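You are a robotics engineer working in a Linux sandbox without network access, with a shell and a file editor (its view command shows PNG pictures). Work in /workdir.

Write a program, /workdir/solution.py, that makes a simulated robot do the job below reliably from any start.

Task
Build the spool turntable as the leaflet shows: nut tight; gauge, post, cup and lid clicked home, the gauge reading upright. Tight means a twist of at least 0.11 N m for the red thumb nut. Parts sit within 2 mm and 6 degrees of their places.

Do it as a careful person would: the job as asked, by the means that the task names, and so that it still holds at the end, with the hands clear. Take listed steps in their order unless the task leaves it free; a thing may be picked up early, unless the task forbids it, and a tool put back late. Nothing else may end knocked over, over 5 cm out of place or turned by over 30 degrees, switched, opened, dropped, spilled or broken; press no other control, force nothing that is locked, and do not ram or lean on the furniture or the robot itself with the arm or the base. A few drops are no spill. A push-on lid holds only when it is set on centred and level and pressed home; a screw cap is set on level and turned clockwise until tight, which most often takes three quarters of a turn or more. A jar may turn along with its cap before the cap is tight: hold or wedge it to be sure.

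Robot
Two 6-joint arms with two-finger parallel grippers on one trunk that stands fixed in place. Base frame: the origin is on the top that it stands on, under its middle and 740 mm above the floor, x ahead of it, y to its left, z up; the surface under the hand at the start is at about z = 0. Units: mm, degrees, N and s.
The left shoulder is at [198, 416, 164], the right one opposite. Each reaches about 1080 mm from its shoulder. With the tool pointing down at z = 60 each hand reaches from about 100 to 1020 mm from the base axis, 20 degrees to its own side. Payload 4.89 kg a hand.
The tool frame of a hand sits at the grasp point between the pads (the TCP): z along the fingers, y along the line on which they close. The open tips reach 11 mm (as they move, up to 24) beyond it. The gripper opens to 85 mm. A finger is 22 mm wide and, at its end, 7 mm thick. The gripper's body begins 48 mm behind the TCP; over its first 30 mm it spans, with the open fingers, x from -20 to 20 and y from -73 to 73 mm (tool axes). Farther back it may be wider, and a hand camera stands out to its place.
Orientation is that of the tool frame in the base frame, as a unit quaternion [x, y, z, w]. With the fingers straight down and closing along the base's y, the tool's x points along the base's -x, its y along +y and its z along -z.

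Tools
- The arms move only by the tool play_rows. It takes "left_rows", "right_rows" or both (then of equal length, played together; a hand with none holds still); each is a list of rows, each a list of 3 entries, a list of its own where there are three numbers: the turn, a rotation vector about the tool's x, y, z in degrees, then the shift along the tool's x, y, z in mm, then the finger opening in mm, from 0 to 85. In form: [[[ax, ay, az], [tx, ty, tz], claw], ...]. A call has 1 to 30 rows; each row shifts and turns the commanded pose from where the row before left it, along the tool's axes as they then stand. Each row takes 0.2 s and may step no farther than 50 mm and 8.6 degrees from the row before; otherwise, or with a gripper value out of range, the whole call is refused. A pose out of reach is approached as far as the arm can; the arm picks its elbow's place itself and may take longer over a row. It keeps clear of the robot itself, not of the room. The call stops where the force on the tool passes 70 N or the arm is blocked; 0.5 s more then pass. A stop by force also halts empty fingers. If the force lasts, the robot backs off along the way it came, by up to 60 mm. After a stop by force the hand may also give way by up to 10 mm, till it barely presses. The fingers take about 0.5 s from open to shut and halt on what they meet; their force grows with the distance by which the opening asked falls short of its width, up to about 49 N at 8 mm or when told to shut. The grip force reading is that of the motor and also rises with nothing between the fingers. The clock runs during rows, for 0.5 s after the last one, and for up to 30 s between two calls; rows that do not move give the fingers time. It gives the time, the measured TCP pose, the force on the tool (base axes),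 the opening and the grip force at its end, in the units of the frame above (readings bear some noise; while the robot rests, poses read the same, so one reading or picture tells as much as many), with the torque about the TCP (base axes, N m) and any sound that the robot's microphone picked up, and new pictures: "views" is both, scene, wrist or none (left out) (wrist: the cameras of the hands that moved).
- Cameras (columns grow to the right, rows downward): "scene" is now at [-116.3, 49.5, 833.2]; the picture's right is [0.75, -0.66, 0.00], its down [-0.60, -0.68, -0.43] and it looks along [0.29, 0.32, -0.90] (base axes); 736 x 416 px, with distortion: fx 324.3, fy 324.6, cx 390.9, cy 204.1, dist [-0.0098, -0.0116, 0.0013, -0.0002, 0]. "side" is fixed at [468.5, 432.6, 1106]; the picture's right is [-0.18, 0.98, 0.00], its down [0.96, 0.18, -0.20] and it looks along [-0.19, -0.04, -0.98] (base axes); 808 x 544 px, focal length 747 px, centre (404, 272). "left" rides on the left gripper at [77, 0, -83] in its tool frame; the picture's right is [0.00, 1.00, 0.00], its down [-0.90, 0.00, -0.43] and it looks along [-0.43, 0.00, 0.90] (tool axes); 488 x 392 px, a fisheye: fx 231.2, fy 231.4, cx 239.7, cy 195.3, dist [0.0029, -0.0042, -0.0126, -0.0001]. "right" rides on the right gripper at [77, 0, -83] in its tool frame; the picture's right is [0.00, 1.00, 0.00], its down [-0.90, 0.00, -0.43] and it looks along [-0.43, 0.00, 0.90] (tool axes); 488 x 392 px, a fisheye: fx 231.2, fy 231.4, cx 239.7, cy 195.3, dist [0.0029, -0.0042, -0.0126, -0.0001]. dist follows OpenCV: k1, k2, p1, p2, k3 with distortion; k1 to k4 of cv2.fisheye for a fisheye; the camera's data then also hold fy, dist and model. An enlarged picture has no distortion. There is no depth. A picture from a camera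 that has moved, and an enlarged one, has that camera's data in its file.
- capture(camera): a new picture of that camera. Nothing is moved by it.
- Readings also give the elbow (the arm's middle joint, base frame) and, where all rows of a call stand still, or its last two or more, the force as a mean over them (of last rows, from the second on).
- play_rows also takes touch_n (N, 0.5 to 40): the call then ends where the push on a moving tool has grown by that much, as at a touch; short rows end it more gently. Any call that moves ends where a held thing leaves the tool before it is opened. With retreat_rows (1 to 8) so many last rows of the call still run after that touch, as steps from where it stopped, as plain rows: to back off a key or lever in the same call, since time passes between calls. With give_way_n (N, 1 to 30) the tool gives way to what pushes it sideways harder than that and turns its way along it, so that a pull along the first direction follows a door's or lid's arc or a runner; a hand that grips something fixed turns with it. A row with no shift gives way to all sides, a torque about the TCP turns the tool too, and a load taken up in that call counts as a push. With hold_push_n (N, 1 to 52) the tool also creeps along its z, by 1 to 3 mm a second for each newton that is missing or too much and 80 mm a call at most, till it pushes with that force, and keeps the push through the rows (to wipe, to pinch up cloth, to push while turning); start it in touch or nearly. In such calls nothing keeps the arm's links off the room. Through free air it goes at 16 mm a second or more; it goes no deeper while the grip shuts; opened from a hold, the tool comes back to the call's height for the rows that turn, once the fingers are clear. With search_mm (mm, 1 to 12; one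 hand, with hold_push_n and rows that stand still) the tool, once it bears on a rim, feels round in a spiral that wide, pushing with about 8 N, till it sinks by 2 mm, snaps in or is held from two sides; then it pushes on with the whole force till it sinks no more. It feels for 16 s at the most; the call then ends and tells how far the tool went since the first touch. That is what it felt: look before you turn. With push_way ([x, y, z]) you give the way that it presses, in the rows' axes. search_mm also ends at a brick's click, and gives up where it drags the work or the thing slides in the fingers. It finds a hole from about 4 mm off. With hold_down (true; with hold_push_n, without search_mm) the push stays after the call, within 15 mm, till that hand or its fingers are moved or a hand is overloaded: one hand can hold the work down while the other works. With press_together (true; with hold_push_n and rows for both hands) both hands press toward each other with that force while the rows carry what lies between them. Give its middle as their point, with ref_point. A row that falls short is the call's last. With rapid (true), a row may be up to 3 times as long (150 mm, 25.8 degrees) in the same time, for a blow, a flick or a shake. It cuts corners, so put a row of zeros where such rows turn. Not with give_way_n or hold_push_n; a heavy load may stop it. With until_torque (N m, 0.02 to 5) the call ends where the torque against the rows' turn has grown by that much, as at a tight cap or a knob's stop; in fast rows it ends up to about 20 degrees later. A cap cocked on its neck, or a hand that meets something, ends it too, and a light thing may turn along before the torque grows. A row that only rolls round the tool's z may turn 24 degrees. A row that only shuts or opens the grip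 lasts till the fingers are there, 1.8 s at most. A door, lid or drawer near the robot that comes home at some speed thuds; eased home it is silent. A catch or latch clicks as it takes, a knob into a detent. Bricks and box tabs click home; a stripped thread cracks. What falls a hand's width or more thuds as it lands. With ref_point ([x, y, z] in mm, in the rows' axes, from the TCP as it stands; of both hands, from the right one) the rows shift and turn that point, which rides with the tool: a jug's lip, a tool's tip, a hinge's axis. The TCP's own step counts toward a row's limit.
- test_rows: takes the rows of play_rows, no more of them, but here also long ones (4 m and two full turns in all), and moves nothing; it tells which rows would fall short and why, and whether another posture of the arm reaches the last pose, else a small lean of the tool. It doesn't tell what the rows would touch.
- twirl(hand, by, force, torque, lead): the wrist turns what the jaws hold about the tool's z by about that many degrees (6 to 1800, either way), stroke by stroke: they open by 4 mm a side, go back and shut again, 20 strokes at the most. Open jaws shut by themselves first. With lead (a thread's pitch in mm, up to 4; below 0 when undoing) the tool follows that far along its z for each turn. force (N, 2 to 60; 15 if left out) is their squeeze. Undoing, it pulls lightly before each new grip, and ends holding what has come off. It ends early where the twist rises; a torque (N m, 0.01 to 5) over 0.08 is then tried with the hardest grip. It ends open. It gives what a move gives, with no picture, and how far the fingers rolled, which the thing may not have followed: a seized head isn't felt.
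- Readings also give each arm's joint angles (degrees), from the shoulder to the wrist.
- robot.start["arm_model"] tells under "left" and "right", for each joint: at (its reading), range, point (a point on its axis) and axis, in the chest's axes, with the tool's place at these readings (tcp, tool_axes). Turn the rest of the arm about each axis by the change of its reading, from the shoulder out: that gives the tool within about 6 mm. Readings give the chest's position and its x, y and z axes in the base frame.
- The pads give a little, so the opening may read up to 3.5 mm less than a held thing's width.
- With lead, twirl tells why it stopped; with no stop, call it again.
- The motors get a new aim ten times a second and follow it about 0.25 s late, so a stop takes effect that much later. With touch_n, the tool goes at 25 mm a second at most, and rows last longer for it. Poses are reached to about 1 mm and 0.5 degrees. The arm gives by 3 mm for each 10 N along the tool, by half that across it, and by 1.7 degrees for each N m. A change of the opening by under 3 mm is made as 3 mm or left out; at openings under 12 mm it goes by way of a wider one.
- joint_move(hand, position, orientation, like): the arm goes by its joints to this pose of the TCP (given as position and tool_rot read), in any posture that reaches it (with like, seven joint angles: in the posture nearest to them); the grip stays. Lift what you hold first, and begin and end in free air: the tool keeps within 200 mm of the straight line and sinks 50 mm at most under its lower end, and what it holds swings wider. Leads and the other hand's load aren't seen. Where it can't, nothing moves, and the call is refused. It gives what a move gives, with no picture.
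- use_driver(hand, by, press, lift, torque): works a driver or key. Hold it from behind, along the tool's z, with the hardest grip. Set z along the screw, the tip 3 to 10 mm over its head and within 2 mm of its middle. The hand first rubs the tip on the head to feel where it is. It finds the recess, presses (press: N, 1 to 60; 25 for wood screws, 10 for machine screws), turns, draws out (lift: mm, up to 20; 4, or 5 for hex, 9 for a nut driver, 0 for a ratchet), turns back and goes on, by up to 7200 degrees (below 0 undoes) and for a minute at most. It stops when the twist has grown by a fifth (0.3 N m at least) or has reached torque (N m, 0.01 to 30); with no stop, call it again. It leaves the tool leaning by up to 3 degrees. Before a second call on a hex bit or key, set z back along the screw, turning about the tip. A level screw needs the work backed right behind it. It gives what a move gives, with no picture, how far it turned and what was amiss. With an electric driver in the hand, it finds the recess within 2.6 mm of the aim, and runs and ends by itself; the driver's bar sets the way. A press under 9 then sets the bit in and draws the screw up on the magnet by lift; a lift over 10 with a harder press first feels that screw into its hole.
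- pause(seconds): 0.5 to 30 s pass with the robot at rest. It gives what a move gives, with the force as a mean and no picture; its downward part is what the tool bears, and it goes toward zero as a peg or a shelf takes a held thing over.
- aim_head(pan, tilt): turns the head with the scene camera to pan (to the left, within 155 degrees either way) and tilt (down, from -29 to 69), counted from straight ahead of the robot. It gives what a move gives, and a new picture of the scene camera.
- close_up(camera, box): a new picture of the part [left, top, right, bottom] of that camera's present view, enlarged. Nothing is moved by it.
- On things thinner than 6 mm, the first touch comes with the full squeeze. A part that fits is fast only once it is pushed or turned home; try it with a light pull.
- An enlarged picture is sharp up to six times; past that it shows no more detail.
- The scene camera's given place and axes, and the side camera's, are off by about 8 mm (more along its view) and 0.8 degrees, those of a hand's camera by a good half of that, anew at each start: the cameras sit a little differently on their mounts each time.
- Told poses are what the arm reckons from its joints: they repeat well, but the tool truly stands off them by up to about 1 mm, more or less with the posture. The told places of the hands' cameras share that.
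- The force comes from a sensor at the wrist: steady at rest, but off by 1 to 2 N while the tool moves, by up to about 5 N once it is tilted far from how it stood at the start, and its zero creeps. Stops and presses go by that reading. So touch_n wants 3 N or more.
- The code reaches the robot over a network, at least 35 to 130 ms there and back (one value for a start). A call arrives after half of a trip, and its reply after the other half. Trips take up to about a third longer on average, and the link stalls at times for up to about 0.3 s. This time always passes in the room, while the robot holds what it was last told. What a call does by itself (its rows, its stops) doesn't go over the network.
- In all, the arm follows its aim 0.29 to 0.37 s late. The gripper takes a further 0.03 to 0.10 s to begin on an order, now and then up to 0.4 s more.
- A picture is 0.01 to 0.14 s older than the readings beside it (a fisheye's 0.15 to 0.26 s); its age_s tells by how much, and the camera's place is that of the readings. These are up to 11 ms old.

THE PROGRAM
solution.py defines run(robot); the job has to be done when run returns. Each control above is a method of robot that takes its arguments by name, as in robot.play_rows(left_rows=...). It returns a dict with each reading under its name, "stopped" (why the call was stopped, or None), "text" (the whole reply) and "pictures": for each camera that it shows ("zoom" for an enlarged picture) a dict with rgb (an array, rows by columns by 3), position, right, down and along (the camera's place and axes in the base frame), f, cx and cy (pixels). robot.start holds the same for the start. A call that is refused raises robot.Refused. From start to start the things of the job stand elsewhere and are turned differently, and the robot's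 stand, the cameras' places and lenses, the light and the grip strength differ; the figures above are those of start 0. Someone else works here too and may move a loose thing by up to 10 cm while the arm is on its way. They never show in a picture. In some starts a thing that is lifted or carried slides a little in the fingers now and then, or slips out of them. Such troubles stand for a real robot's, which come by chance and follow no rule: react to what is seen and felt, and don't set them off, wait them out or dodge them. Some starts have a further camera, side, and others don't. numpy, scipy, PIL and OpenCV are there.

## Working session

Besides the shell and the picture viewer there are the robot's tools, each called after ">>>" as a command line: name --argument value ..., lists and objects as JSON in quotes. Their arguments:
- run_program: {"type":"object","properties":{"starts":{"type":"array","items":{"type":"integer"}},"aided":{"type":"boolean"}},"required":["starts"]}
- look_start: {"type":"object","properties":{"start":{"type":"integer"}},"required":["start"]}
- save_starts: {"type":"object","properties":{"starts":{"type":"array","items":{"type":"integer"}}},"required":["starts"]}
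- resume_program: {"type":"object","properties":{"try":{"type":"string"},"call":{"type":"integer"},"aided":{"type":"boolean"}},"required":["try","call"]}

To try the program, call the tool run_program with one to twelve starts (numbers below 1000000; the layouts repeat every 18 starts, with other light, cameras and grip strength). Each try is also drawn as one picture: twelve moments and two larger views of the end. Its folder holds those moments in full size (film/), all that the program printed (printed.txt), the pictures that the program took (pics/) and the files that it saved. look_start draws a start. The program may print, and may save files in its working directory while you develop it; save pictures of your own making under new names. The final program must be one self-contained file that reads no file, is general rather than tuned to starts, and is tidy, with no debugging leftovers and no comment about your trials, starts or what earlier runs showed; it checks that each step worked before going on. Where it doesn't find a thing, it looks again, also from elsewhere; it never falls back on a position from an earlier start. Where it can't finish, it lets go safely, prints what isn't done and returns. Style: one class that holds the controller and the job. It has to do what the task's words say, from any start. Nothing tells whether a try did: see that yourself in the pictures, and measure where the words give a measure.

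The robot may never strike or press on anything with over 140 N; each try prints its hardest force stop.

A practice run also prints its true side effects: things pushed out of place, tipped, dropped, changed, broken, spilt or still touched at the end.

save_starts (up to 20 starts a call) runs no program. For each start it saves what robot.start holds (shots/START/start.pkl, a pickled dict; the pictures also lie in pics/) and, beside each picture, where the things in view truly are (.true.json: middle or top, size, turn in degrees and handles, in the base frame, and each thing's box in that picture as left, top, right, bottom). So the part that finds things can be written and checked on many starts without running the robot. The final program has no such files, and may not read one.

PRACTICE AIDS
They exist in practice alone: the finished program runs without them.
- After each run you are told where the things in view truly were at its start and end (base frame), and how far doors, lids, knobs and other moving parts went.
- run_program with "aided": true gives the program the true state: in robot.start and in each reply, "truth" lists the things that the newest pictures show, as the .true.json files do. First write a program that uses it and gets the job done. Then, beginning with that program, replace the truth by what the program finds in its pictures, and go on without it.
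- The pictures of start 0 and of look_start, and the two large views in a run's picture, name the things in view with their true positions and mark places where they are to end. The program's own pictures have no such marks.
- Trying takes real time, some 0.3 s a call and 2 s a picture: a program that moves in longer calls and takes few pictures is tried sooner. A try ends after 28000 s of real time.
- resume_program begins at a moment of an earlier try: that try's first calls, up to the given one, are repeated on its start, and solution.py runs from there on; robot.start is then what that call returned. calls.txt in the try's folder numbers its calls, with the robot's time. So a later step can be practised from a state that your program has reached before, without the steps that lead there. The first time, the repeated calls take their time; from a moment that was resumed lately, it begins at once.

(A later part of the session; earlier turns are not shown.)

```bash
cd /workdir/dev; cat p4_job.py
```

```text
    # ----------------------------------------------------------------------- planning

    def effort(self, hand, pos, rot, opening, rise, ignore=()):
        """How awkward it is to come straight down to a pose: infinite if it is out of
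        reach or the hand would touch something, else more the less room there is."""
        rolls = [wrist_roll(hand, pos + height * UP, rot) for height in (0, rise)]
        if None in rolls:
            return np.inf
        points = hand_points(opening) @ rot.T + pos
        exact, raised = self.room(np.array([points, points + 9 * UP]), ignore).min(1)
        if min(exact, raised) < 0.4:
            return np.inf
        return (20 / min(raised, 10) + abs(rolls[0]) / 90 + abs(pitch_of(rot)) / 15
                + 2 * (not well_in_reach(hand, pos, rot)) + self.misgiving(hand, pos, rot))

    def mounted(self, kind):
        return next((item for item in self.group(self.known("base")) if item.kind == kind), None)

    def loose(self, kind):
        """The part of this kind that is to be mounted next."""
        base = self.known("base")
        parts = [item for item in self.things if item.kind == kind and item.on is not base]
        return min(parts, key=lambda item: np.linalg.norm(item.pos - base.pos))

    def goal(self, step):
        """Where the foot of a step's part is to end."""
        support = self.mounted(step.support)
        return np.array([*(support.pos + support.rot @ (*step.site, 0))[:2], step.seat])

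    def on_site(self, step, part):
        """Whether a part stands in a step's site, though maybe not quite down."""
        miss = part.pos - self.goal(step)
        askew = wrap(heading(part.rot) - heading(self.known("base").rot), part.shape.repeat or 1)
        return (hypot(*miss[:2]) < 3 and -8 < miss[2] < max(step.entry - step.seat - 3, 4)
                and tilt_of(part.rot) < 6 and abs(askew) < 4.5)

    def seat_pose(self, step, grip, yaw, pitch):
        """The tool's pose when a part, held in this grip, is on its seat at this yaw.
        The pitch is free for a ball alone."""
        if step.kind != "ball":
            rot = self.known("base").rot @ turn([0, 0, yaw]) @ grip.rot.T
            return self.goal(step) - rot @ grip.pos, rot
        rot = stance(yaw, pitch)
        pos = self.goal(step) + BALL_RADIUS * UP - rot @ (grip.pos + BALL_RADIUS * grip.rot[:, 2])
        lowest = (hand_points(2 * BALL_RADIUS) @ rot[2]).min() + pos[2]
        return pos + max(0, step.entry + 1.5 - lowest) * UP, rot

    def seating(self, step, grip):
        """The effort of seating a part held in this grip, and the best yaw and pitch for it."""
        form, options = grip.part.shape, []
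        for facing in product(range(0, 360, form.repeat or 15), PITCHES if step.kind == "ball" else [0]):
            pos, rot = self.seat_pose(step, grip, *facing)
            lookout = pos + turn([0, 0, heading(rot)]) @ (form.reach + 30, 0, step.hover - step.seat)
            effort = self.effort(step.hand, pos, rot, form.grip[0] + RELEASE,
                                 step.hover - step.seat, [grip.part])
            options.append((effort + 1.5 * (not well_in_reach(step.hand, lookout, rot)), facing))
        return min(options)

    def seatable(self, step, shift=np.zeros(3)):
        """Whether the step's hand could seat its part, were the base shifted by so much."""
        subjects, part = self.group(self.known("base")), thing(step.kind, np.zeros(3))
        move_together(subjects, shift, np.eye(3))
        possible = any(self.seating(step, grip_on(step.hand, part, *grip_pose(part, yaw, pitch)))[0] < np.inf
                       for pitch in PITCHES[:3] for yaw in range(0, part.shape.repeat or 1, 30))
        move_together(subjects, -shift, np.eye(3))
        return possible

    def plan(self, step, part):
        """The yaw and pitch at which a part is most easily both picked up and seated;
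        None if it doesn't stand upright or there is no such grip."""
        if tilt_of(part.rot) > 1:
            return None
        best, least = None, np.inf
        for pitch in (0,) if step.kind == "nut" else PITCHES:
            seatings = {}
            for yaw in range(0, 360, 15):
                pos, rot = grip_pose(part, yaw, pitch)
                effort = self.effort(step.hand, pos, rot, part.shape.grip[0] + APPROACH, TALLEST, [part])
                effort += abs(pitch) * (part.kind in ("ball", "spool"))
                if effort < least:
                    key = yaw % (part.shape.repeat or 15)
                    if key not in seatings:
                        seatings[key] = self.seating(step, grip_on(step.hand, part, pos, rot))[0]
                    if effort + seatings[key] < least:
                        best, least = (yaw, pitch), effort + seatings[key]
        self.note('plan', step.kind, best, float(least))
        return best

    def workplace(self, steps):
        """The easiest shift of the base that brings the next steps, and if possible all, in
        reach; and the loose parts that are in its way."""
        base = self.known("base")
        rim = np.vstack([line((*first, 2), (*second, 2), 8)[0] for first, second in
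                         zip(BASE_CORNERS, np.roll(BASE_CORNERS, 1, 0))]) @ base.rot.T + base.pos
        others = [item for item in self.things if item is not base and item.on is not base]
        best, least = None, np.inf
        for x, y in sorted(product(range(-120, 121, 8), repeat=2), key=np.linalg.norm):
            shift, cost = np.array([x, y, 0.0]), hypot(x, y)
            if cost < least and all(in_reach(step, base.pos + shift, base.rot, 14) for step in run_of(steps)):
                spaces = [gaps(item, rim + np.linspace(0, shift, 8)[:, None]).min(1) for item in others]
                struck = [space.min() < min(3, space[0] - 1) for space in spaces]
                cramp = max(20 - space[-1] for space, hit in zip(spaces, struck) if not hit)
                cost += 150 * sum(struck) + 1.5 * max(0, cramp)
                cost += 50 * (not all(in_reach(step, base.pos + shift, base.rot, 14) for step in steps))
                if (cost < least and all(item.shape.grip for item in compress(others, struck))
                        and self.seatable(steps[0], shift) and self.seatable(steps[0], 0.6 * shift)):
                    best, least = (shift, list(compress(others, struck))), cost
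        if best is None:
            raise LookupError("there is no free place for the base within reach")
        return best

    def resting_poses(self, step, grip):
        """Tool poses that stand a held part on a free place, near where it was taken from,
        at which the step's hand can take it again."""
        part, tray = grip.part, self.known("tray")
        if part.kind == "ball":
            places = np.c_[TRAY_SEATS, np.full(len(TRAY_SEATS), tray.shape.plate.top)] @ tray.rot.T + tray.pos
        else:
            places = np.c_[[grip.origin[:2], *FREE_PLACES], np.zeros(len(FREE_PLACES) + 1)]
        others = [item for item in self.things if item is not part and (item is not tray or part.kind != "ball")]
        space = np.min([gaps(item, places + 4 * UP) - 50 * (item.kind == "base" and part.kind != "ball")
                        for item in others], axis=0) - part.shape.reach
        costs = np.linalg.norm(places - grip.origin, axis=1) + 6 * (40 - space).clip(0)
        pitch = resting_pitch(grip)[0]
        points = np.vstack([skin(part.shape) @ grip.rot.T + grip.pos,
                            hand_points(part.shape.grip[0] + RELEASE) + [0, 0, 1]])
        height = -(points @ stance(0, pitch)[2]).min()
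        for place in places[[k for k in np.argsort(costs) if space[k] > 4]]:
            poses = [(place - rot @ grip.pos * [1, 1, 0] + height * UP, rot)
                     for rot in (stance(yaw, pitch) for yaw in range(0, 360, 30))]
            efforts = [self.effort(grip.hand, pos + UP, rot, part.shape.grip[0] + RELEASE, TALLEST, [part])
                       + np.linalg.norm(turn_between(self.aim[grip.hand][1], rot)) / 90 for pos, rot in poses]
            if min(efforts) < np.inf and in_reach(step, place - np.r_[step.where, step.seat], np.eye(3)):
                yield poses[np.argmin(efforts)]

    # ----------------------------------------------------------------------- checking

    def close_look(self, hand, item, margin):
        """An enlarged picture that takes in a part and a margin round it."""
        return self.look(hand, middle_of(item), hypot(item.shape.reach, item.shape.top / 2) + margin)

    def sight(self, hand, part, shift, least):
        """Matches a standing part, with the tray if that carries it, in a close picture.
        Returns whether it is there."""
        subjects = self.group(part.on or part)
        before = subjects[0].pos, subjects[0].rot
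        view = self.close_look(hand, part, shift + 4)
        score = self.fit_on_table(view, subjects, shift)
        there = score > 0.2 and gleams(view, part) if part.kind == "ball" else score > least
        self.note('sight', part.kind, score, there, subjects[0].pos - before[0], heading(part.rot))
        if not there:
            move_together(subjects, before[0] - subjects[0].pos, before[1] @ subjects[0].rot.T)
        return there

    def sight_base(self, view, shift=4, swing=2, support="base"):
        """Matches the base with all that is on it, or one support that it carries.
        Returns whether that is where it was thought to be, give or take a little."""
        subjects = self.group(self.mounted(support))
        before = subjects[0].pos, subjects[0].rot
        score = self.fit_on_table(view, subjects, shift, swing)
        self.note('base' if view.dist is not None else 'support', score, (subjects[0].pos - before[0]) @ view.rot, subjects[0].pos, heading(subjects[0].rot))
        if score < 0.22:
            move_together(subjects, before[0] - subjects[0].pos, before[1] @ subjects[0].rot.T)
        return score >= 0.22

    def locate_base(self, hand):
        """Goes to where the whole base is in plain view and finds just where it stands."""
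        for _ in range(3):
            base = self.known("base")
            self.bring_in(hand)
            self.face(hand, base.pos + 40 * UP, 0, -15, 110)
            if self.sight_base(self.look(hand), 10, 5):
                return
            self.find_again(hand, base)
        raise LookupError("the base cannot be made out")

    def steady(self):
        """Whether the held part lies in the fingers as it did at the first such look.
        A small slide is measured and allowed for; a ball finds its pocket anyway."""
        grip, part = self.held, self.follow_hand()
        if part.kind == "ball":
            return True
        view = self.close_look(grip.hand, part, 8)
        if part.marks is None:
            part.marks = marks_on(view, part)
            grip.score = self.agreement(view, [part])
            self.note('marks', len(part.marks[0]), grip.score)
            return True
        still = self.agreement(view, [part])
        ways = np.zeros((3, 6))
        ways[0, :3], ways[1, :3], ways[2, 3:] = view.rot[:, 0], view.rot[:, 2], view.rot[:, 1]
        moved = self.match([view], [part], ways, (3, 3, 6))
        seen = grip_on(grip.hand, part, view.pos, view.rot)
        self.note('in hand', still / grip.score, moved / grip.score, seen.pos - grip.pos, turn_between(grip.rot.T, seen.rot.T)[1], self.state[grip.hand + '_width'])
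        if moved > max(0.75 * grip.score, still + 0.07):
            self.note('SLID')
            grip.pos, grip.rot = seen.pos, seen.rot
            return True
        self.follow_hand()
        return still > 0.45 * grip.score

    def check_grip(self):
        if not self.steady():
            raise RuntimeError(f"the {self.held.part.kind} has slid in the fingers")

    def seen_on_site(self, step, part):
        """Whether a close picture shows a part on the site where it was put."""
        self.sight_base(self.look(step.hand))
        view, before = self.close_look(step.hand, part, 8), (part.pos, part.rot)
        if part.kind == "ball":
            self.note('placed', gleams(view, part), self.agreement(view, [part]))
            return gleams(view, part)
        ways, spans = (IN_SPACE_TURNING, (2, 2, 3, 6)) if part.shape.repeat else (IN_SPACE, (2, 2, 3))
        score = self.match([view], [part], ways, spans)
        there = score > 0.33 and self.on_site(step, part)
        self.note('placed', score, there, (part.pos - before[0]) @ view.rot, wrap(heading(part.rot) - heading(before[1])))
        part.pos, part.rot = before
        return there

    # ----------------------------------------------------------------------- handling

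    def come_down(self, hand, pos, rot, height, point):
        """Lowers the tool to a pose, or until it touches something.
        From `height` on, a point of the tool keeps exactly over its place."""
        target = pos + rot @ point
        stopped = self.play(hand, [(pos + height * UP, rot)], pace=4, rest=3, touch_n=6)
        here, axes = self.pose(hand)
        miss = (target - here - axes @ point) * [1, 1, 0]
        if not stopped and np.linalg.norm(miss) > 0.4:
            pos = pos + miss
            stopped = self.play(hand, [(pos + height * UP, rot)], rest=3)
        if not stopped:
            self.play(hand, [(pos, rot)], pace=3, rest=2, touch_n=5)

    def press(self, hand, force, **options):
        """Pushes straight down with a force until the tool sinks no more."""
        for _ in range(5):
            before, clicked = self.pose(hand)[0][2], self.clicked
            self.play(hand, [], rest=8, hold_push_n=force, push_way=(-self.aim[hand][1][2]).tolist(), **options)
            self.aim[hand] = self.pose(hand)
            self.note('pressed', force, options, before - self.aim[hand][0][2], np.array(self.state[hand + "_ft_force"]), self.clicked)
            if options or self.clicked != clicked or before - self.aim[hand][0][2] < 1:
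                return

    def rise(self, hand, height):
        pos, rot = self.aim[hand]
        self.glide(hand, [(pos + height * UP, rot)], 12)

    def grasp(self, hand, part, pos, rot):
        """Comes down on a part from just above it and closes the fingers."""
        width = part.shape.grip[0]
        self.tried.append((hand, pos, rot, 2))
        self.glide(hand, [(np.array([*pos[:2], self.aim[hand][0][2] - 6]), rot)])
        if self.play(hand, [(pos, rot)], pace=4, rest=2, touch_n=6):
            raise RuntimeError(f"the fingers met something on their way to the {part.kind}")
        self.set_fingers(hand, FELT_PINCH if part.kind == "felt" else 0)
        self.play(hand, [], rest=2)
        self.note('grip', part.kind, self.state[hand + "_width"], self.state[hand + "_gripper_force"], np.array(self.state[hand + "_ft_force"]), self.pose(hand)[0] - pos)
        if not 0.55 * width < self.state[hand + "_width"] < width + 3:
            raise RuntimeError(f"the fingers did not close on the {part.kind}")
< truncated lines 262-272 >
...p.hand, part, [middle_of(part)])

        def handle():
            return self.mounted("platter") or thing("stud", base.pos + base.rot @ (*STUD, 0))

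        opening, options = handle().shape.grip[0] + 20, []
        for hand, yaw, pitch in product(SIDES, range(0, 360, 15), (20, *PITCHES)):
            pos, rot = grip_pose(handle(), yaw, pitch)
            if well_in_reach(hand, pos + shift, rot):
                effort = self.effort(hand, pos, rot, opening, 50, [handle()])
                options.append((effort + 3 * (hand != steps[0].hand), hand, (yaw, pitch)))
        effort, hand, facing = min(options, default=(np.inf, None, None))
        self.note('shift', shift, hand, facing, float(effort))
        if effort == np.inf:
            raise LookupError("the base is out of reach")
        self.locate_base(hand)
        pos, rot = grip_pose(handle(), *facing)
        self.travel(hand, pos + 45 * UP, rot, opening, TALLEST + 25)
        if not self.sight_base(self.look(hand)):
            raise RuntimeError("the base was moved")
        pos, rot = grip_pose(handle(), *facing)
        self.grasp(hand, handle(), pos, rot)
        stopped = self.play(hand, [(pos + shift, rot)], pace=5, rest=2, touch_n=25)
        move_together(self.group(base), (self.pose(hand)[0] - pos) * [1, 1, 0], np.eye(3))
        self.note('shifted', stopped, np.array(self.state[hand + "_ft_force"]))
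        self.set_fingers(hand, opening)
        self.rise(hand, 45)

    def hover_over(self, step, part):
        """Takes the open hand to just above the best grip on a part; returns that grip's
        yaw and pitch."""
        facing, (width, low) = self.plan(step, part), part.shape.grip
        if facing is None:
            raise LookupError(f"no way to grip the {part.kind}")
        pos, rot = grip_pose(part, *facing)
        self.travel(step.hand, pos + (part.shape.top - low + 16) * UP, rot, width + APPROACH, TALLEST + 25)
        return facing

    def pick(self, step, part):
        """Grips a standing part and measures how it lies in the hand."""
        for _ in range(3):
            facing, expected = self.hover_over(step, part), heading(part.rot)
            if not self.sight(step.hand, part, 7, 0.38):
                raise LookupError(f"the {part.kind} is not where it was")
            if abs(wrap(heading(part.rot) - expected, part.shape.repeat or 1)) < 10:
                break
        self.grasp(step.hand, part, *grip_pose(part, *facing))
        if part.kind != "ball" and not self.sight(step.hand, part, 2.5, 0.25) and part.kind == "felt":
            raise RuntimeError("the felt is not between the fingers")
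        part.on, self.held = None, grip_on(step.hand, part, *self.pose(step.hand))
        self.check_grip()

    def take_aim(self, step):
        """Carries the part to just short of its site, measures where that is and goes on
        to hover over it. Returns the tool's pose with the part on its seat."""
        hand, grip = step.hand, self.held
        effort, facing = self.seating(step, grip)
        if effort == np.inf:
            raise LookupError(f"no way to seat the {step.kind}")
        pos, rot = self.seat_pose(step, grip, *facing)
        lift, reach = (step.hover - step.seat) * UP, grip.part.shape.reach
        points = self.carried_points(hand) @ rot.T
        stops = [pos + lift + turn([0, 0, heading(rot)]) @ (distance, 0, rise)
                 for distance in (reach + 30, reach + 15, 15, 0) for rise in (0, 15, 30)]
        stops = [stop for stop in stops if well_in_reach(hand, stop, rot)
                 and self.room(points + stop, [grip.part]).min() > LOAD_CLEARANCE]
        self.travel(hand, (stops or [pos + lift])[0], rot, clearance=LOAD_CLEARANCE)
        self.check_grip()
        if not self.sight_base(self.look(hand)):
            raise RuntimeError("the base was moved")
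        wide = step.support in DISCS
        view = self.look(hand, self.goal(step) + (step.entry - step.seat) * UP, 60 if wide else 32)
        self.sight_base(view, 3, 4 if step.support == "cage" else 0, step.support)
        pos, rot = self.seat_pose(step, grip, *facing)
        self.travel(hand, pos + lift, rot)
        self.check_grip()
        return self.seat_pose(step, grip, *facing)

    def insert(self, step):
        """Carries the held part to its site and pushes it down on its seat.
        Returns whether it is surely home."""
        hand, depth = step.hand, step.entry - step.seat
        pos, rot = self.take_aim(step)

        def to_go():
            return self.follow_hand().pos[2] - step.seat

        self.come_down(hand, pos - 0.5 * UP, rot, depth + 3.5, self.held.pos)
        self.note('lowered', self.state["stopped"], to_go(), np.array(self.state[hand + "_ft_force"]))
        if step.kind == "ball":
            return True
        for options in ({}, {"search_mm": 3}):
            if to_go() > depth - 3:
                self.check_grip()
                self.press(hand, 8, **options)
        if to_go() > depth - 3:
            raise RuntimeError(f"the {step.kind} did not go in")
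        if step.kind == "nut":
            self.start_thread(hand)
            return False
        for force in (12, 25, 38):
            if not self.clicked if step.clicks else to_go() > 1.2:
                self.press(hand, force)
        self.note('inserted', to_go(), self.clicked)
        return self.clicked if step.clicks else self.steady() and to_go() <= 1.2

    def start_thread(self, hand):
        """Turns the held nut under a light push until a light pull finds that it has caught."""
        rot = self.aim[hand][1]
        for back in (0, -100, -100):
            pos = self.aim[hand][0]
            self.play(hand, [(pos, rot), (pos, rot @ turn([0, 0, back]))])
            self.play(hand, [(pos, rot), (pos, rot @ turn([0, 0, 100]))], hold_push_n=6, until_torque=NUT_TORQUE)
            pos, axes = self.aim[hand] = self.pose(hand)
            self.play(hand, [(pos + 3.5 * UP, axes)], pace=1, rest=2)
            stopped = self.play(hand, [(pos + 7.5 * UP, axes)], pace=0.5, rest=2, touch_n=3)
            self.note('caught', stopped, self.pose(hand)[0] - pos, np.array(self.state[hand + "_ft_force"]))
            if stopped or self.pose(hand)[0][2] - pos[2] < 2:
                return
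        raise RuntimeError("the nut did not catch its thread")

    def tighten(self, hand):
        """Turns the nut between the fingers until the twist rises."""
        for _ in range(5):
            self.call("twirl", hand=hand, by=1080, force=30, torque=NUT_TORQUE, lead=THREAD_PITCH)
            self.aim[hand] = self.pose(hand)
            self.note('twirl', self.pose(hand)[0], self.state["stopped"])
            if self.state["stopped"]:
                break
        if "rose to the torque" not in (self.state["stopped"] or ""):
            raise RuntimeError("the nut did not come tight")

    def push_home(self, step, part):
        """Presses on a part's top with the fingertips, as hard as need be, and makes sure
        that it has clicked or is down on its seat."""
        hand, rot = step.hand, self.aim[step.hand][1]
        opening = min(85, max(0, 2 * max(part.shape.drums, key=lambda d: d.top).radius - 12))
        self.set_fingers(hand, opening)
        point = np.array([11 * np.clip(pitch_of(rot) / 5, -1, 1), 0, tip_length(opening)])
        pos = part.pos + part.shape.top * UP - rot @ point
        self.glide(hand, [(np.array([*pos[:2], self.aim[hand][0][2]]), rot)], 12)
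        self.play(hand, [(pos, rot)], pace=3, rest=2, touch_n=5)
        for force in (36, 52) if step.clicks else (10,) if step.kind in ("nut", "felt") else (10, 36):
            self.press(hand, force)
            home = self.clicked if step.clicks else self.pose(hand)[0][2] - pos[2] < 1.5
            if home:
                break
        self.note('pushed', self.pose(hand)[0] - pos, self.clicked)
        self.rise(hand, 20)
        if not home:
            raise RuntimeError(f"the {part.kind} is not down on its seat")

    def finish(self, step, part, home):
        """With the fingers round a part on its site: tightens it if it is the nut, lets go
        and makes sure that it is home."""
        base = self.known("base")
        part.pos, part.rot, part.on = self.goal(step), base.rot, base
        if step.kind == "nut":
            self.tighten(step.hand)
            part.pos[2] = NUT_HOME
        self.set_fingers(step.hand, part.shape.grip[0] + RELEASE)
        self.rise(step.hand, part.shape.top - part.shape.grip[1] + 16)
        if not self.seen_on_site(step, part) and not (step.clicks and self.clicked):
            raise RuntimeError(f"the {part.kind} is not on its site")
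        if not home:
            self.push_home(step, part)

    # ----------------------------------------------------------------------- recovering

    def put_down(self, step):
        """Stands the held part on a free place, feeling for the table, and lets go."""
        hand = self.held.hand
        self.rise(hand, 15)
        for pos, rot in islice(self.resting_poses(step, self.held), 12):
            with suppress(LookupError):
                self.travel(hand, pos + 25 * UP, rot, clearance=DOUBTFUL_CLEARANCE)
                self.play(hand, [(pos - 12 * UP, rot)], pace=2, touch_n=4)
                self.note('put down', pos, pitch_of(rot), self.pose(hand)[0] - pos)
                self.let_go()
                return
        raise LookupError(f"there is no free place for the {self.held.part.kind}")

    def back_off(self, step):
        """Gets the hands empty and clear after a trouble."""
        if self.held and step.clicks and self.clicked:
            self.let_go()
        if self.held:
            self.put_down(step)
        for hand in SIDES:
            if self.aim[hand][0][2] < TALLEST + 55:
                self.set_fingers(hand, max(self.opening[hand], self.state[hand + "_width"] + RELEASE))
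                self.rise(hand, TALLEST + 55 - self.aim[hand][0][2])

    def take_up(self, step, part):
        """Grips a part that lies awry, or that the step's hand can't take as it stands,
        so that it can be stood up elsewhere."""
        opening, options = part.shape.grip[0] + APPROACH, []
        for hand, (pos, rot) in product(SIDES, rescue_grips(part)):
            effort = self.effort(hand, pos, rot, opening, TALLEST, [part])
            if effort < np.inf:
                poorly = resting_pitch(grip_on(hand, part, pos, rot))[1]
                options.append((effort + 20 * poorly + 4 * (hand != step.hand), hand, pos, rot))
        for effort, hand, pos, rot in sorted(options, key=lambda each: each[0])[:8]:
            with suppress(LookupError):
                self.note('take up', hand, heading(rot), pitch_of(rot), float(effort))
                self.bring_in(hand)
                self.travel(hand, pos + 35 * UP, rot, opening, TALLEST + 25)
                self.grasp(hand, part, pos, rot)
                part.on, self.held = None, grip_on(hand, part, *self.pose(hand))
                return
        raise LookupError(f"no way to grip the {part.kind}")

    def recover(self, steps, part):
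        """After a trouble, finds the part and sees to it that it can be picked up again.
        If it is in the site of one of the steps already, returns that step."""
        step = steps[0]
        for _ in range(4):
            self.back_off(step)
            self.locate_base(step.hand)
            if step.clicks and self.clicked:
                part.pos, part.rot = self.goal(step), self.known("base").rot
                return step
            if part.on and part.on.kind == "tray":
                self.find_again(step.hand, part.on)
            part.on, middle = None, middle_of(part)
            guesses = [np.array([*middle[:2], self.surface(middle[None])[0][0] + part.shape.top / 2])]
            if hypot(*(middle - self.goal(step))[:2]) < 15:
                guesses.insert(0, self.goal(step) + part.shape.top / 2 * UP)
            self.hunt(step.hand, part, guesses)
            site = next((each for each in steps if each.kind == part.kind and self.on_site(each, part)), None)
            if site or not tilt_of(part.rot) and not self.seatable(step) or self.plan(step, part):
                return site
            self.take_up(step, part)
        raise RuntimeError(f"the {part.kind} could not be stood up")

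    # ----------------------------------------------------------------------- building

    def get_ready(self, steps):
        """Brings in the next step's hand, and the base into its reach."""
        hand, base = steps[0].hand, self.known("base")
        if np.linalg.norm(self.aim[hand][0] - PARKING[hand][0]) < 5 or len(steps) == len(STEPS):
            self.locate_base(hand)
        if not all(in_reach(step, base.pos, base.rot) for step in run_of(steps)) or not self.seatable(steps[0]):
            self.shift_base(steps)
            self.locate_base(hand)

    def mount_next(self, steps):
        """Mounts the part of the first of the steps, over and again if need be.
        Returns the step that was done: a dropped pod or ball may land in another site."""
        step, part = steps[0], self.loose(steps[0].kind)
        self.clicked, self.tried = False, []
        for attempt in range(ATTEMPTS):
            try:
                site = self.recover(steps, part) if attempt else None
                if site and (site.kind == "ball" or site.clicks and self.clicked):
                    part.pos, part.on = self.goal(site), self.known("base")
                    return site
                if site:
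                    self.grasp(site.hand, part, *grip_pose(part, *self.hover_over(site, part)))
                    if site.kind == "nut" and part.pos[2] > site.seat - 1.5:
                        self.start_thread(site.hand)
                    self.finish(site, part, False)
                    return site
                self.get_ready(steps)
                self.pick(step, part)
                home = self.insert(step)
                self.finish(step, self.let_go(), home)
                return step
            except self.troubles as trouble:
                self.note('TROUBLE', trouble)
                if attempt == ATTEMPTS - 1:
                    raise

    def run(self, first=None):
        steps = STEPS[first or 0:]
        try:
            if first is None:
                self.survey()
            while steps:
                self.snap(len(STEPS) - len(steps))
                done = self.mount_next(steps)
                steps = [step for step in steps if step is not done]
        except self.troubles as trouble:
            self.note('GAVE UP', trouble)
            print(f"Stopped, as {trouble}. Not mounted: " + ", ".join(step.kind for step in steps))
            with suppress(*self.troubles):
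                self.back_off(steps[0])
        for hand in SIDES:
            with suppress(*self.troubles):
                self.park(hand)
```

>>> resume_program --try "029_start126" --call 614

```text
start 126: the program ran to its end; ended at 1370 s after 68 calls; force stops 0; side effects: none; picture: runs/032_start126/film.png
truly, at the start (base frame, mm): turntable base middle [312.0, 419.0, 31.0], turned -98.0 degrees; race disc middle [270.0, 618.0, 7.0], turned -88.0 degrees; ball cage middle [221.0, 767.0, 7.0], turned -84.0 degrees; spool platter middle [191.0, 222.0, 10.0], turned -85.0 degrees; sample spool middle [484.0, 95.0, 22.0], turned -75.0 degrees; steel ball middle [375.0, 704.0, 13.0], turned -79.0 degrees; steel ball middle [384.0, 658.0, 13.0], turned -79.0 degrees; steel ball middle [393.0, 613.0, 13.0], turned -79.0 degrees; steel ball middle [421.0, 712.0, 13.0], turned -79.0 degrees; steel ball middle [429.0, 667.0, 13.0], turned -79.0 degrees; steel ball middle [438.0, 622.0, 13.0], turned -79.0 degrees; felt plug middle [382.0, 150.0, 9.0], turned -109.0 degrees; desiccant pod middle [310.0, 719.0, 20.0], turned -82.0 degrees; desiccant pod middle [458.0, 822.0, 20.0], turned -83.0 degrees; red thumb nut middle [280.0, 80.0, 7.0], turned -100.0 degrees; wiper post middle [379.0, 221.0, 24.0], turned -108.0 degrees
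truly, at the end (base frame, mm): turntable base middle [308.0, 412.0, 31.0], turned -99.0 degrees; race disc middle [312.0, 437.0, 19.0], turned -127.0 degrees; ball cage middle [312.0, 437.0, 22.0], turned -159.0 degrees; spool platter middle [311.0, 436.0, 40.0], turned -169.0 degrees; sample spool middle [311.0, 435.0, 58.0], turned -157.0 degrees; steel ball middle [284.0, 460.0, 23.0], turned -169.0 degrees; steel ball middle [345.0, 450.0, 23.0], turned -108.0 degrees; steel ball middle [306.0, 400.0, 23.0], turned -49.0 degrees; steel ball middle [278.0, 425.0, 23.0], turned -125.0 degrees; steel ball middle [317.0, 472.0, 23.0], turned 146.0 degrees; steel ball middle [340.0, 414.0, 23.0], turned 9.0 degrees; felt plug middle [337.0, 326.0, 72.0], turned -87.0 degrees; desiccant pod middle [273.0, 510.0, 32.0], turned -116.0 degrees; desiccant pod middle [371.0, 494.0, 32.0], turned -107.0 degrees; red thumb nut middle [311.0, 437.0, 58.0], turned -164.0 degrees; wiper post middle [337.0, 326.0, 36.0], turned -101.0 degrees
troubles: ['1261s the spool has slid in the fingers'] cpu 15
```

```bash
cd /workdir/dev; sed -n 258,276p p4_job.py; cat p2_core.py
```

```text
        self.play(hand, [], rest=2)
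        self.note('grip', part.kind, self.state[hand + "_width"], self.state[hand + "_gripper_force"], np.array(self.state[hand + "_ft_force"]), self.pose(hand)[0] - pos)
        if not 0.55 * width < self.state[hand + "_width"] < width + 3:
            raise RuntimeError(f"the fingers did not close on the {part.kind}")

    def shift_base(self, steps):
        """Slides the base, by its stud or platter, to where the next steps are in reach.
        Loose parts in its way are stood aside first."""
        base, (shift, in_the_way) = self.known("base"), self.workplace(steps)
        for part in in_the_way:
            step = next(step for step in steps if step.kind == part.kind)
            self.hunt(step.hand, part, [middle_of(part)])
            self.take_up(step, part)
            self.back_off(step)
            self.hunt(step.hand, part, [middle_of(part)])

        def handle():
            return self.mounted("platter") or thing("stud", base.pos + base.rot @ (*STUD, 0))



# --------------------------------------------------------------------------- the job

TALLEST = 70.0
CLEARANCE, LOAD_CLEARANCE, DOUBTFUL_CLEARANCE = 7.0, 11.0, 22.0
ATTEMPTS = 10
STANDBY = {"left": ((250.0, 820.0, 280.0), 65.0), "right": ((330.0, 60.0, 280.0), 45.0)}
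PARKING = {"left": ((-333.0, 695.0, 330.0), 145.0), "right": ((360.0, -230.0, 330.0), 20.0)}

TABLE_MIDDLE = (300, 440)
FREE_PLACES = list(product(range(100, 461, 20), range(-40, 861, 20)))
LOOKOUTS = {
    "left": [(130, 760, 30), (390, 720, 0), (380, 450, 0), (480, 820, 20), (250, 850, 90)],
    "right": [(380, 130, 0), (130, 130, 0), (320, 290, 50), (480, 60, 30), (250, 60, 90)],
}
CALIBRATION_VIEWS = [(0, 0, 150), (0, -30, 80), (75, 0, 70), (40, 22, 90), (-40, 22, 90), (-75, 0, 70)]
KIT = ("leaflet base tray spool platter race cage gauge pod pod cup lid felt nut post").split()


class TurntableBuilder:
    """Looks, moves and builds. A move that goes wrong raises RuntimeError; a thing, a view
    or a way that can't be found raises LookupError."""

    def __init__(self, robot):
        self.robot = robot
        self.troubles = (RuntimeError, LookupError, robot.Refused)
        self.state = robot.start
        self.lens = {hand: robot.start["pictures"][hand] for hand in SIDES}
        self.mount = {hand: np.zeros(6) for hand in SIDES}
        self.table = {hand: 0.0 for hand in SIDES}
        self.opening = {hand: 85.0 for hand in SIDES}
        self.aim = {hand: self.pose(hand) for hand in SIDES}
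        self.things = [thing(*each) for each in FIXTURES]
        self.walls = np.array([610.0, 1020.0])
        self.tried = []
        self.held = None
        self.clicked = False

    # ----------------------------------------------------------------------- moving

    def call(self, name, **arguments):
        self.state = getattr(self.robot, name)(**arguments)
        sounds = self.state["text"].partition("heard:")[2]
        self.clicked |= "snap" in sounds or "click" in sounds
        return self.state

    def pose(self, hand):
        """The tool's measured place, with heights counted from the table, and its axes."""
        return (np.array(self.state[hand + "_position"]) - self.table[hand] * UP,
                Rotation.from_quat(self.state[hand + "_tool_rot"]).as_matrix())

    def rows(self, hand, path):
        """The rows that lead from the commanded pose through a list of poses."""
        poses = [self.aim[hand]] + path
        return [[turn_between(rot, next_rot).tolist(), ((next_pos - pos) @ rot).tolist(),
                 float(self.opening[hand])]
                for (pos, rot), (next_pos, next_rot) in zip(poses, poses[1:])]

    def play(self, hand, path, pace=40.0, rest=0, **options):
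        """Moves through the poses at up to `pace` a row, then stands for `rest` rows.
        Returns why the robot stopped early, if it did."""
        poses, steps = [self.aim[hand]] + list(path), []
        for (pos, rot), (next_pos, next_rot) in zip(poses, poses[1:]):
            spin = turn_between(rot, next_rot)
            count = int(max(np.linalg.norm(next_pos - pos) / pace, np.linalg.norm(spin) / 8)) + 1
            steps += [(pos + (next_pos - pos) * k / count, rot @ turn(spin * k / count))
                      for k in range(1, count + 1)]
        steps += [poses[-1]] * rest
        for first in range(0, len(steps), 30):
            part = steps[first:first + 30]
            reply = self.call("play_rows", **{hand + "_rows": self.rows(hand, part)}, **options)
            self.aim[hand] = self.pose(hand) if reply["stopped"] else part[-1]
            if self.held and "left the tool" in (reply["stopped"] or ""):
                raise RuntimeError(f"the {self.let_go().kind} slipped out of the fingers")
            if reply["stopped"]:
                return reply["stopped"]
        return None

    def glide(self, hand, path, pace=40.0):
        """Moves through free air and makes sure that the hand arrives."""
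        goal_pos, goal_rot = path[-1]
        for _ in range(3):
            stopped = self.play(hand, path, pace, rest=3)
            if stopped and "left the tool" not in stopped:
                raise RuntimeError(f"the {hand} hand was stopped: {stopped}")
            pos, rot = self.pose(hand)
            if (np.linalg.norm(pos - goal_pos) < 1.5
                    and np.linalg.norm(turn_between(rot, goal_rot)) < 0.9):
                return
            self.aim[hand] = pos, rot
            if len(path) > 1 and np.linalg.norm(pos - goal_pos) > 25:
                break
            path = path[-1:]
        raise RuntimeError(f"the {hand} hand fell short")

    def set_fingers(self, hand, opening):
        self.opening[hand] = float(np.clip(opening, 0, 85))
        self.play(hand, [], rest=3)
        return self.state[hand + "_width"]

    def follow_hand(self):
        """Puts the held part where the hand has it now, and returns it."""
        pos, rot = self.pose(self.held.hand)
        part = self.held.part
        part.pos, part.rot = pos + rot @ self.held.pos, rot @ self.held.rot
        return part

    def let_go(self):
        """Counts the part as no longer held, and returns it."""
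        part = self.follow_hand()
        part.marks = self.held = None
        return part

    def room(self, points, ignore=()):
        """The distances of points from the table, the walls and all things, up to 40."""
        nearest = np.minimum(points[..., 2], 40)
        nearest = np.minimum(nearest, (self.walls - points[..., :2]).min(-1))
        for item in self.things:
            near = np.linalg.norm(points[..., :2] - item.pos[:2], axis=-1) < item.shape.span + 40
            if near.any() and not any(item is other for other in ignore):
                nearest[near] = np.minimum(nearest[near], gaps(item, points[near]))
        return nearest

    def carried_points(self, hand):
        """Points on the hand and on what it holds, in tool axes."""
        points = [hand_points(self.opening[hand])] if not self.held else []
        points.append(hand_points(self.state[hand + "_width"]))
        if self.held and self.held.hand == hand:
            points.append(skin(self.held.part.shape) @ self.held.rot.T + self.held.pos)
        return np.vstack(points)

    def routes(self, hand, pos, rot, lowest, clearance):
        """Ways to a pose that keep low but clear of all things, the best ones first."""
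        start, start_rot = self.aim[hand]
        way = pos - start
        aside = np.cross(UP, way) / max(hypot(way[0], way[1]), 60)
        homeward = ((400, 420 * SIDES[hand], 0) - start - way / 2) * [1, 1, 0]
        homeward /= np.linalg.norm(homeward) + 1
        bows = sorted([(abs(bow), bow * aside) for bow in (0, 20, -20, 45, -45, 80, -80, 130, -130, 220, -220)]
                      + [(bow, bow * homeward) for bow in (50, 100, 200)], key=lambda each: each[0])
        yaw, swing = heading(start_rot), wrap(heading(rot) - heading(start_rot))
        pitch, tipping = pitch_of(start_rot), pitch_of(rot) - pitch_of(start_rot)
        points, ignore = self.carried_points(hand), [self.held.part] if self.held else []
        ends = [self.room(points @ axes.T + place + clearance * UP, ignore).min() - 0.5
                for place, axes in (self.aim[hand], (pos, rot))]
        found = []
        for detour, swing in ((0, swing), (300, swing - np.copysign(360, swing))):
            for bow, bulge in bows:
                found.sort(key=lambda each: each[0])
                while found and found[0][0] <= detour + bow:
                    yield found.pop(0)[1]
                count = min(26, 2 + int(np.linalg.norm(way) / 12 + bow / 8 + abs(swing) / 12))
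                shares = np.linspace(0, 1, count + 1)[:, None]
                places = start + way * shares + bulge * 4 * shares * (1 - shares)
                places[:, 2] = floor = max(lowest, min(start[2], pos[2]))
                axes = [stance(yaw + swing * t, pitch + tipping * t) for t in shares[:, 0]]
                swept = np.array([points @ each.T for each in axes])
                needs = np.min([np.minimum(clearance, least + np.linalg.norm((places - end)[:, :2], axis=1) / 5)
                                for least, end in zip(ends, (start, pos))], axis=0)
                low = np.ones(count + 1, bool)
                while low.any() and places[:, 2].max() < floor + 150:
                    low[low] = self.room(swept[low] + places[low, None], ignore).min(1) < needs[low]
                    places[low, 2] += 4
                heights = np.r_[start[2], places[:, 2], pos[2]]
                places[:, 2] = np.max([heights[:-2], heights[1:-1], heights[2:]], axis=0)
                path = list(zip(places, axes))
                rolls = [wrist_roll(hand, *pose) for pose in path[1:]]
                if not low.any() and None not in rolls and np.abs(np.diff(rolls)).max() < 90:
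                    found.append((detour + bow + 5 * (places[:, 2].mean() - floor), path))
        yield from (path for _, path in sorted(found, key=lambda each: each[0]))

    def travel(self, hand, pos, rot, opening=None, lowest=0.0, clearance=CLEARANCE):
        """Takes the hand to a pose by a way that is in reach and clear of all things."""
        if opening is not None:
            self.opening[hand] = float(opening)
        for path in self.routes(hand, pos, rot, lowest, clearance):
            path.append((pos, rot))
            verdict = self.robot.test_rows(**{hand + "_rows": self.rows(hand, path)})["text"]
            if "fall short" not in verdict:
                return self.glide(hand, path, 16.0 if self.held else 45.0)
        self.tried.append((hand, pos, rot, 20))
        raise LookupError(f"no clear way for the {hand} hand")

    def misgiving(self, hand, pos, rot):
        """How much poses like this one have failed during the present step."""
        return sum(weight for other, place, axes, weight in self.tried
                   if hand == other and hypot(*(pos - place)[:2]) < 60 and np.trace(rot.T @ axes) > 2.9)

    def park(self, hand):
        if np.linalg.norm(self.aim[hand][0] - PARKING[hand][0]) > 5:
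            for place, yaw in (STANDBY[hand], PARKING[hand]):
                self.travel(hand, np.array(place), stance(yaw), lowest=TALLEST + 60)

    def bring_in(self, hand):
        """Gets the other arm out of the way and this one over the work."""
        self.park("right" if hand == "left" else "left")
        if np.linalg.norm(self.aim[hand][0] - PARKING[hand][0]) < 5:
            self.travel(hand, np.array(STANDBY[hand][0]), stance(STANDBY[hand][1]))

    # ----------------------------------------------------------------------- seeing

    def look(self, hand, at=None, radius=0.0):
        """A picture of the hand's camera; enlarged round a point if one is given."""
        pos, rot = self.pose(hand)
        lens = self.lens[hand]
        view = Record(hand=hand, pos=pos, rot=rot, opening=self.state[hand + "_width"],
                      focal=np.array([lens["f"], lens["fy"]]), dist=lens["dist"],
                      centre=np.array([lens["cx"], lens["cy"]]), field=None, colours=None)
        mount_view(view, self.mount[hand])
        if at is None:
            picture = self.robot.capture(camera=hand)["pictures"][hand]
        else:
            size = np.array(lens["rgb"].shape[1::-1])
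            half = int(np.clip(1.1 * lens["f"] * radius / np.linalg.norm(at - view.eye), 44, 150))
            middle = np.clip(project(view, at), half, size - half).astype(int)
            box = [*(middle - half).tolist(), *(middle + half).tolist()]
            picture = self.robot.close_up(camera=hand, box=box)["pictures"]["zoom"]
            view.focal, view.dist = np.array([picture["f"]] * 2), None
            view.centre = np.array([picture["cx"], picture["cy"]])
        axes = np.array([picture[name] for name in ("right", "down", "along")]).T
        view.rot = Rotation.from_matrix(axes @ CAMERA_AXES.T).as_matrix()
        view.rgb = np.asarray(picture["rgb"])
        view.soft = np.sqrt(cv2.GaussianBlur(view.rgb.astype(np.float32), (0, 0), 0.8) + 4)
        mount_view(view, self.mount[hand])
        if self.held and self.held.hand == hand:
            self.held.part.pos = pos + view.rot @ self.held.pos
            self.held.part.rot = view.rot @ self.held.rot
        return view

    def in_sight(self, view, points, subjects):
        """Which points are in the picture and hidden by nothing that is known."""
        seen = in_picture(view, project(view, points)) & ~behind_hand(view, points)
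        others = [item for item in self.things if not any(item is each for each in subjects)]
        for item in [each for each in subjects if each.marks is None] + others:
            seen &= ~behind(item, points, view.eye)
        return seen

    def outline(self, view, subjects, ways):
        """The subjects' visible edge points, their pixels and normals, and how the pixels
        move as the subjects move in each of the ways (a shift and a turn each)."""
        step = (12 if view.dist is None else 4) * np.linalg.norm(subjects[0].pos - view.eye) / view.focal[0]
        points, tangents = (np.vstack(each) for each in
                            zip(*(edges(item, view.eye, step) for item in subjects)))
        seen = self.in_sight(view, points, subjects)
        points, tangents = points[seen], tangents[seen]
        pixels = project(view, points)
        along = project(view, points + 0.1 * tangents) - pixels
        normals = along[:, ::-1] * [-1, 1] / (np.linalg.norm(along, axis=1, keepdims=True) + 1e-9)
        moves = [way[:3] + np.cross(np.radians(way[3:]), points - subjects[0].pos) for way in ways]
        slopes = np.dstack([10 * (project(view, points + 0.1 * move) - pixels) for move in moves])
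        return points, pixels, normals, slopes

    def agreement(self, view, subjects):
        """How well the subjects' edges lie on the picture's: 0 by chance, 1 at best."""
        points, pixels, normals, _ = self.outline(view, subjects, ON_TABLE)
        if len(points) < 12:
            return 0.0
        return float(edge_agreement(view, pixels[None], normals, sharpness(view, subjects[0]))[0])

    def match(self, views, subjects, ways, spans):
        """Moves the subjects together, in the given ways and by up to their spans, to
        where their edges lie on the pictures'. Returns how well they then agree."""
        spans, budget = np.array(spans, float), 6000 if len(ways) < 5 else 600

        def outlines():
            found = [(view, *self.outline(view, subjects, ways)) for view in views]
            return [each for each in found if len(each[1]) >= 12]

        def apply(amounts):
            change = amounts @ ways
            move_together(subjects, change[:3], turn(change[3:]))

        fine, blur = max(sharpness(view, subjects[0]) for view in views), np.inf
        while blur > fine and (shown := outlines()):
            rates = np.sqrt((np.vstack([each[4] for each in shown]) ** 2).sum(1).mean(0))
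            blur = max(fine, min(0.6 * blur, (np.prod(2 * spans * rates) / budget) ** (1 / len(ways))))
            counts = np.minimum(np.ceil(spans * rates / blur), 60).astype(int)
            grid = np.stack(np.meshgrid(*(np.arange(-n, n + 1) * span / n for n, span
                                          in zip(counts, spans))), -1).reshape(-1, len(ways))
            scores = 0
            for view, points, pixels, normals, slopes in shown:
                few = slice(None, None, len(points) * len(shown) // 160 + 1)
                shifted = pixels[few] + (slopes[few] @ grid.T.astype(np.float32)).transpose(2, 0, 1)
                scores = scores + edge_agreement(view, shifted, normals[few], blur)
            apply(grid[scores.argmax()])
            spans = np.minimum(spans, (2.5 if len(ways) < 5 else 1.2) * blur / rates)
        for span in (2.5 * fine, 2 * fine, 1.6 * fine):
            equations = []
            for view, points, pixels, normals, slopes in outlines():
                misses, found = nearest_edges(view, pixels, normals, span)
                equations.append(np.c_[np.einsum("ni,nik->nk", normals, slopes), misses][found])
                view.seen = (points[found], (pixels + normals * misses[:, None])[found], normals[found])
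            if equations:
                equations = np.vstack(equations)
                apply(robust_step(equations[:, :-1], equations[:, -1], 0.6 * fine, 0.2 * rates ** 2))
        return float(np.mean([self.agreement(view, subjects) for view in views]))

    def colour_share(self, view, subjects):
        """The share of the first subject's upper faces that shows its own colour."""
        item = subjects[0]
        if item.shape.drums and item.kind not in ("base", "tray"):
            points = np.vstack([ring(d.at, radius, d.top + 0.2, 3)[0] for d in item.shape.drums
                                for radius in np.arange(d.radius - 2, d.bore + 1, -2.5)])
        else:
            plate = item.shape.plate
            spread = np.array(list(product(np.linspace(-0.9, 0.9, 12), repeat=2)))
            points = np.c_[spread * plate.half, np.full(len(spread), plate.top + 0.2)]
        points = points @ item.rot.T + item.pos
        points = points[self.in_sight(view, points, subjects)]
        if len(points) < 5:
            return 0.0
        return float(sample(colour_mask(view, item.shape.colour), project(view, points)[None]).mean())

    def group(self, carrier):
        """A thing and all that it carries."""
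        return [carrier] + [item for item in self.things if item.on is carrier]
```

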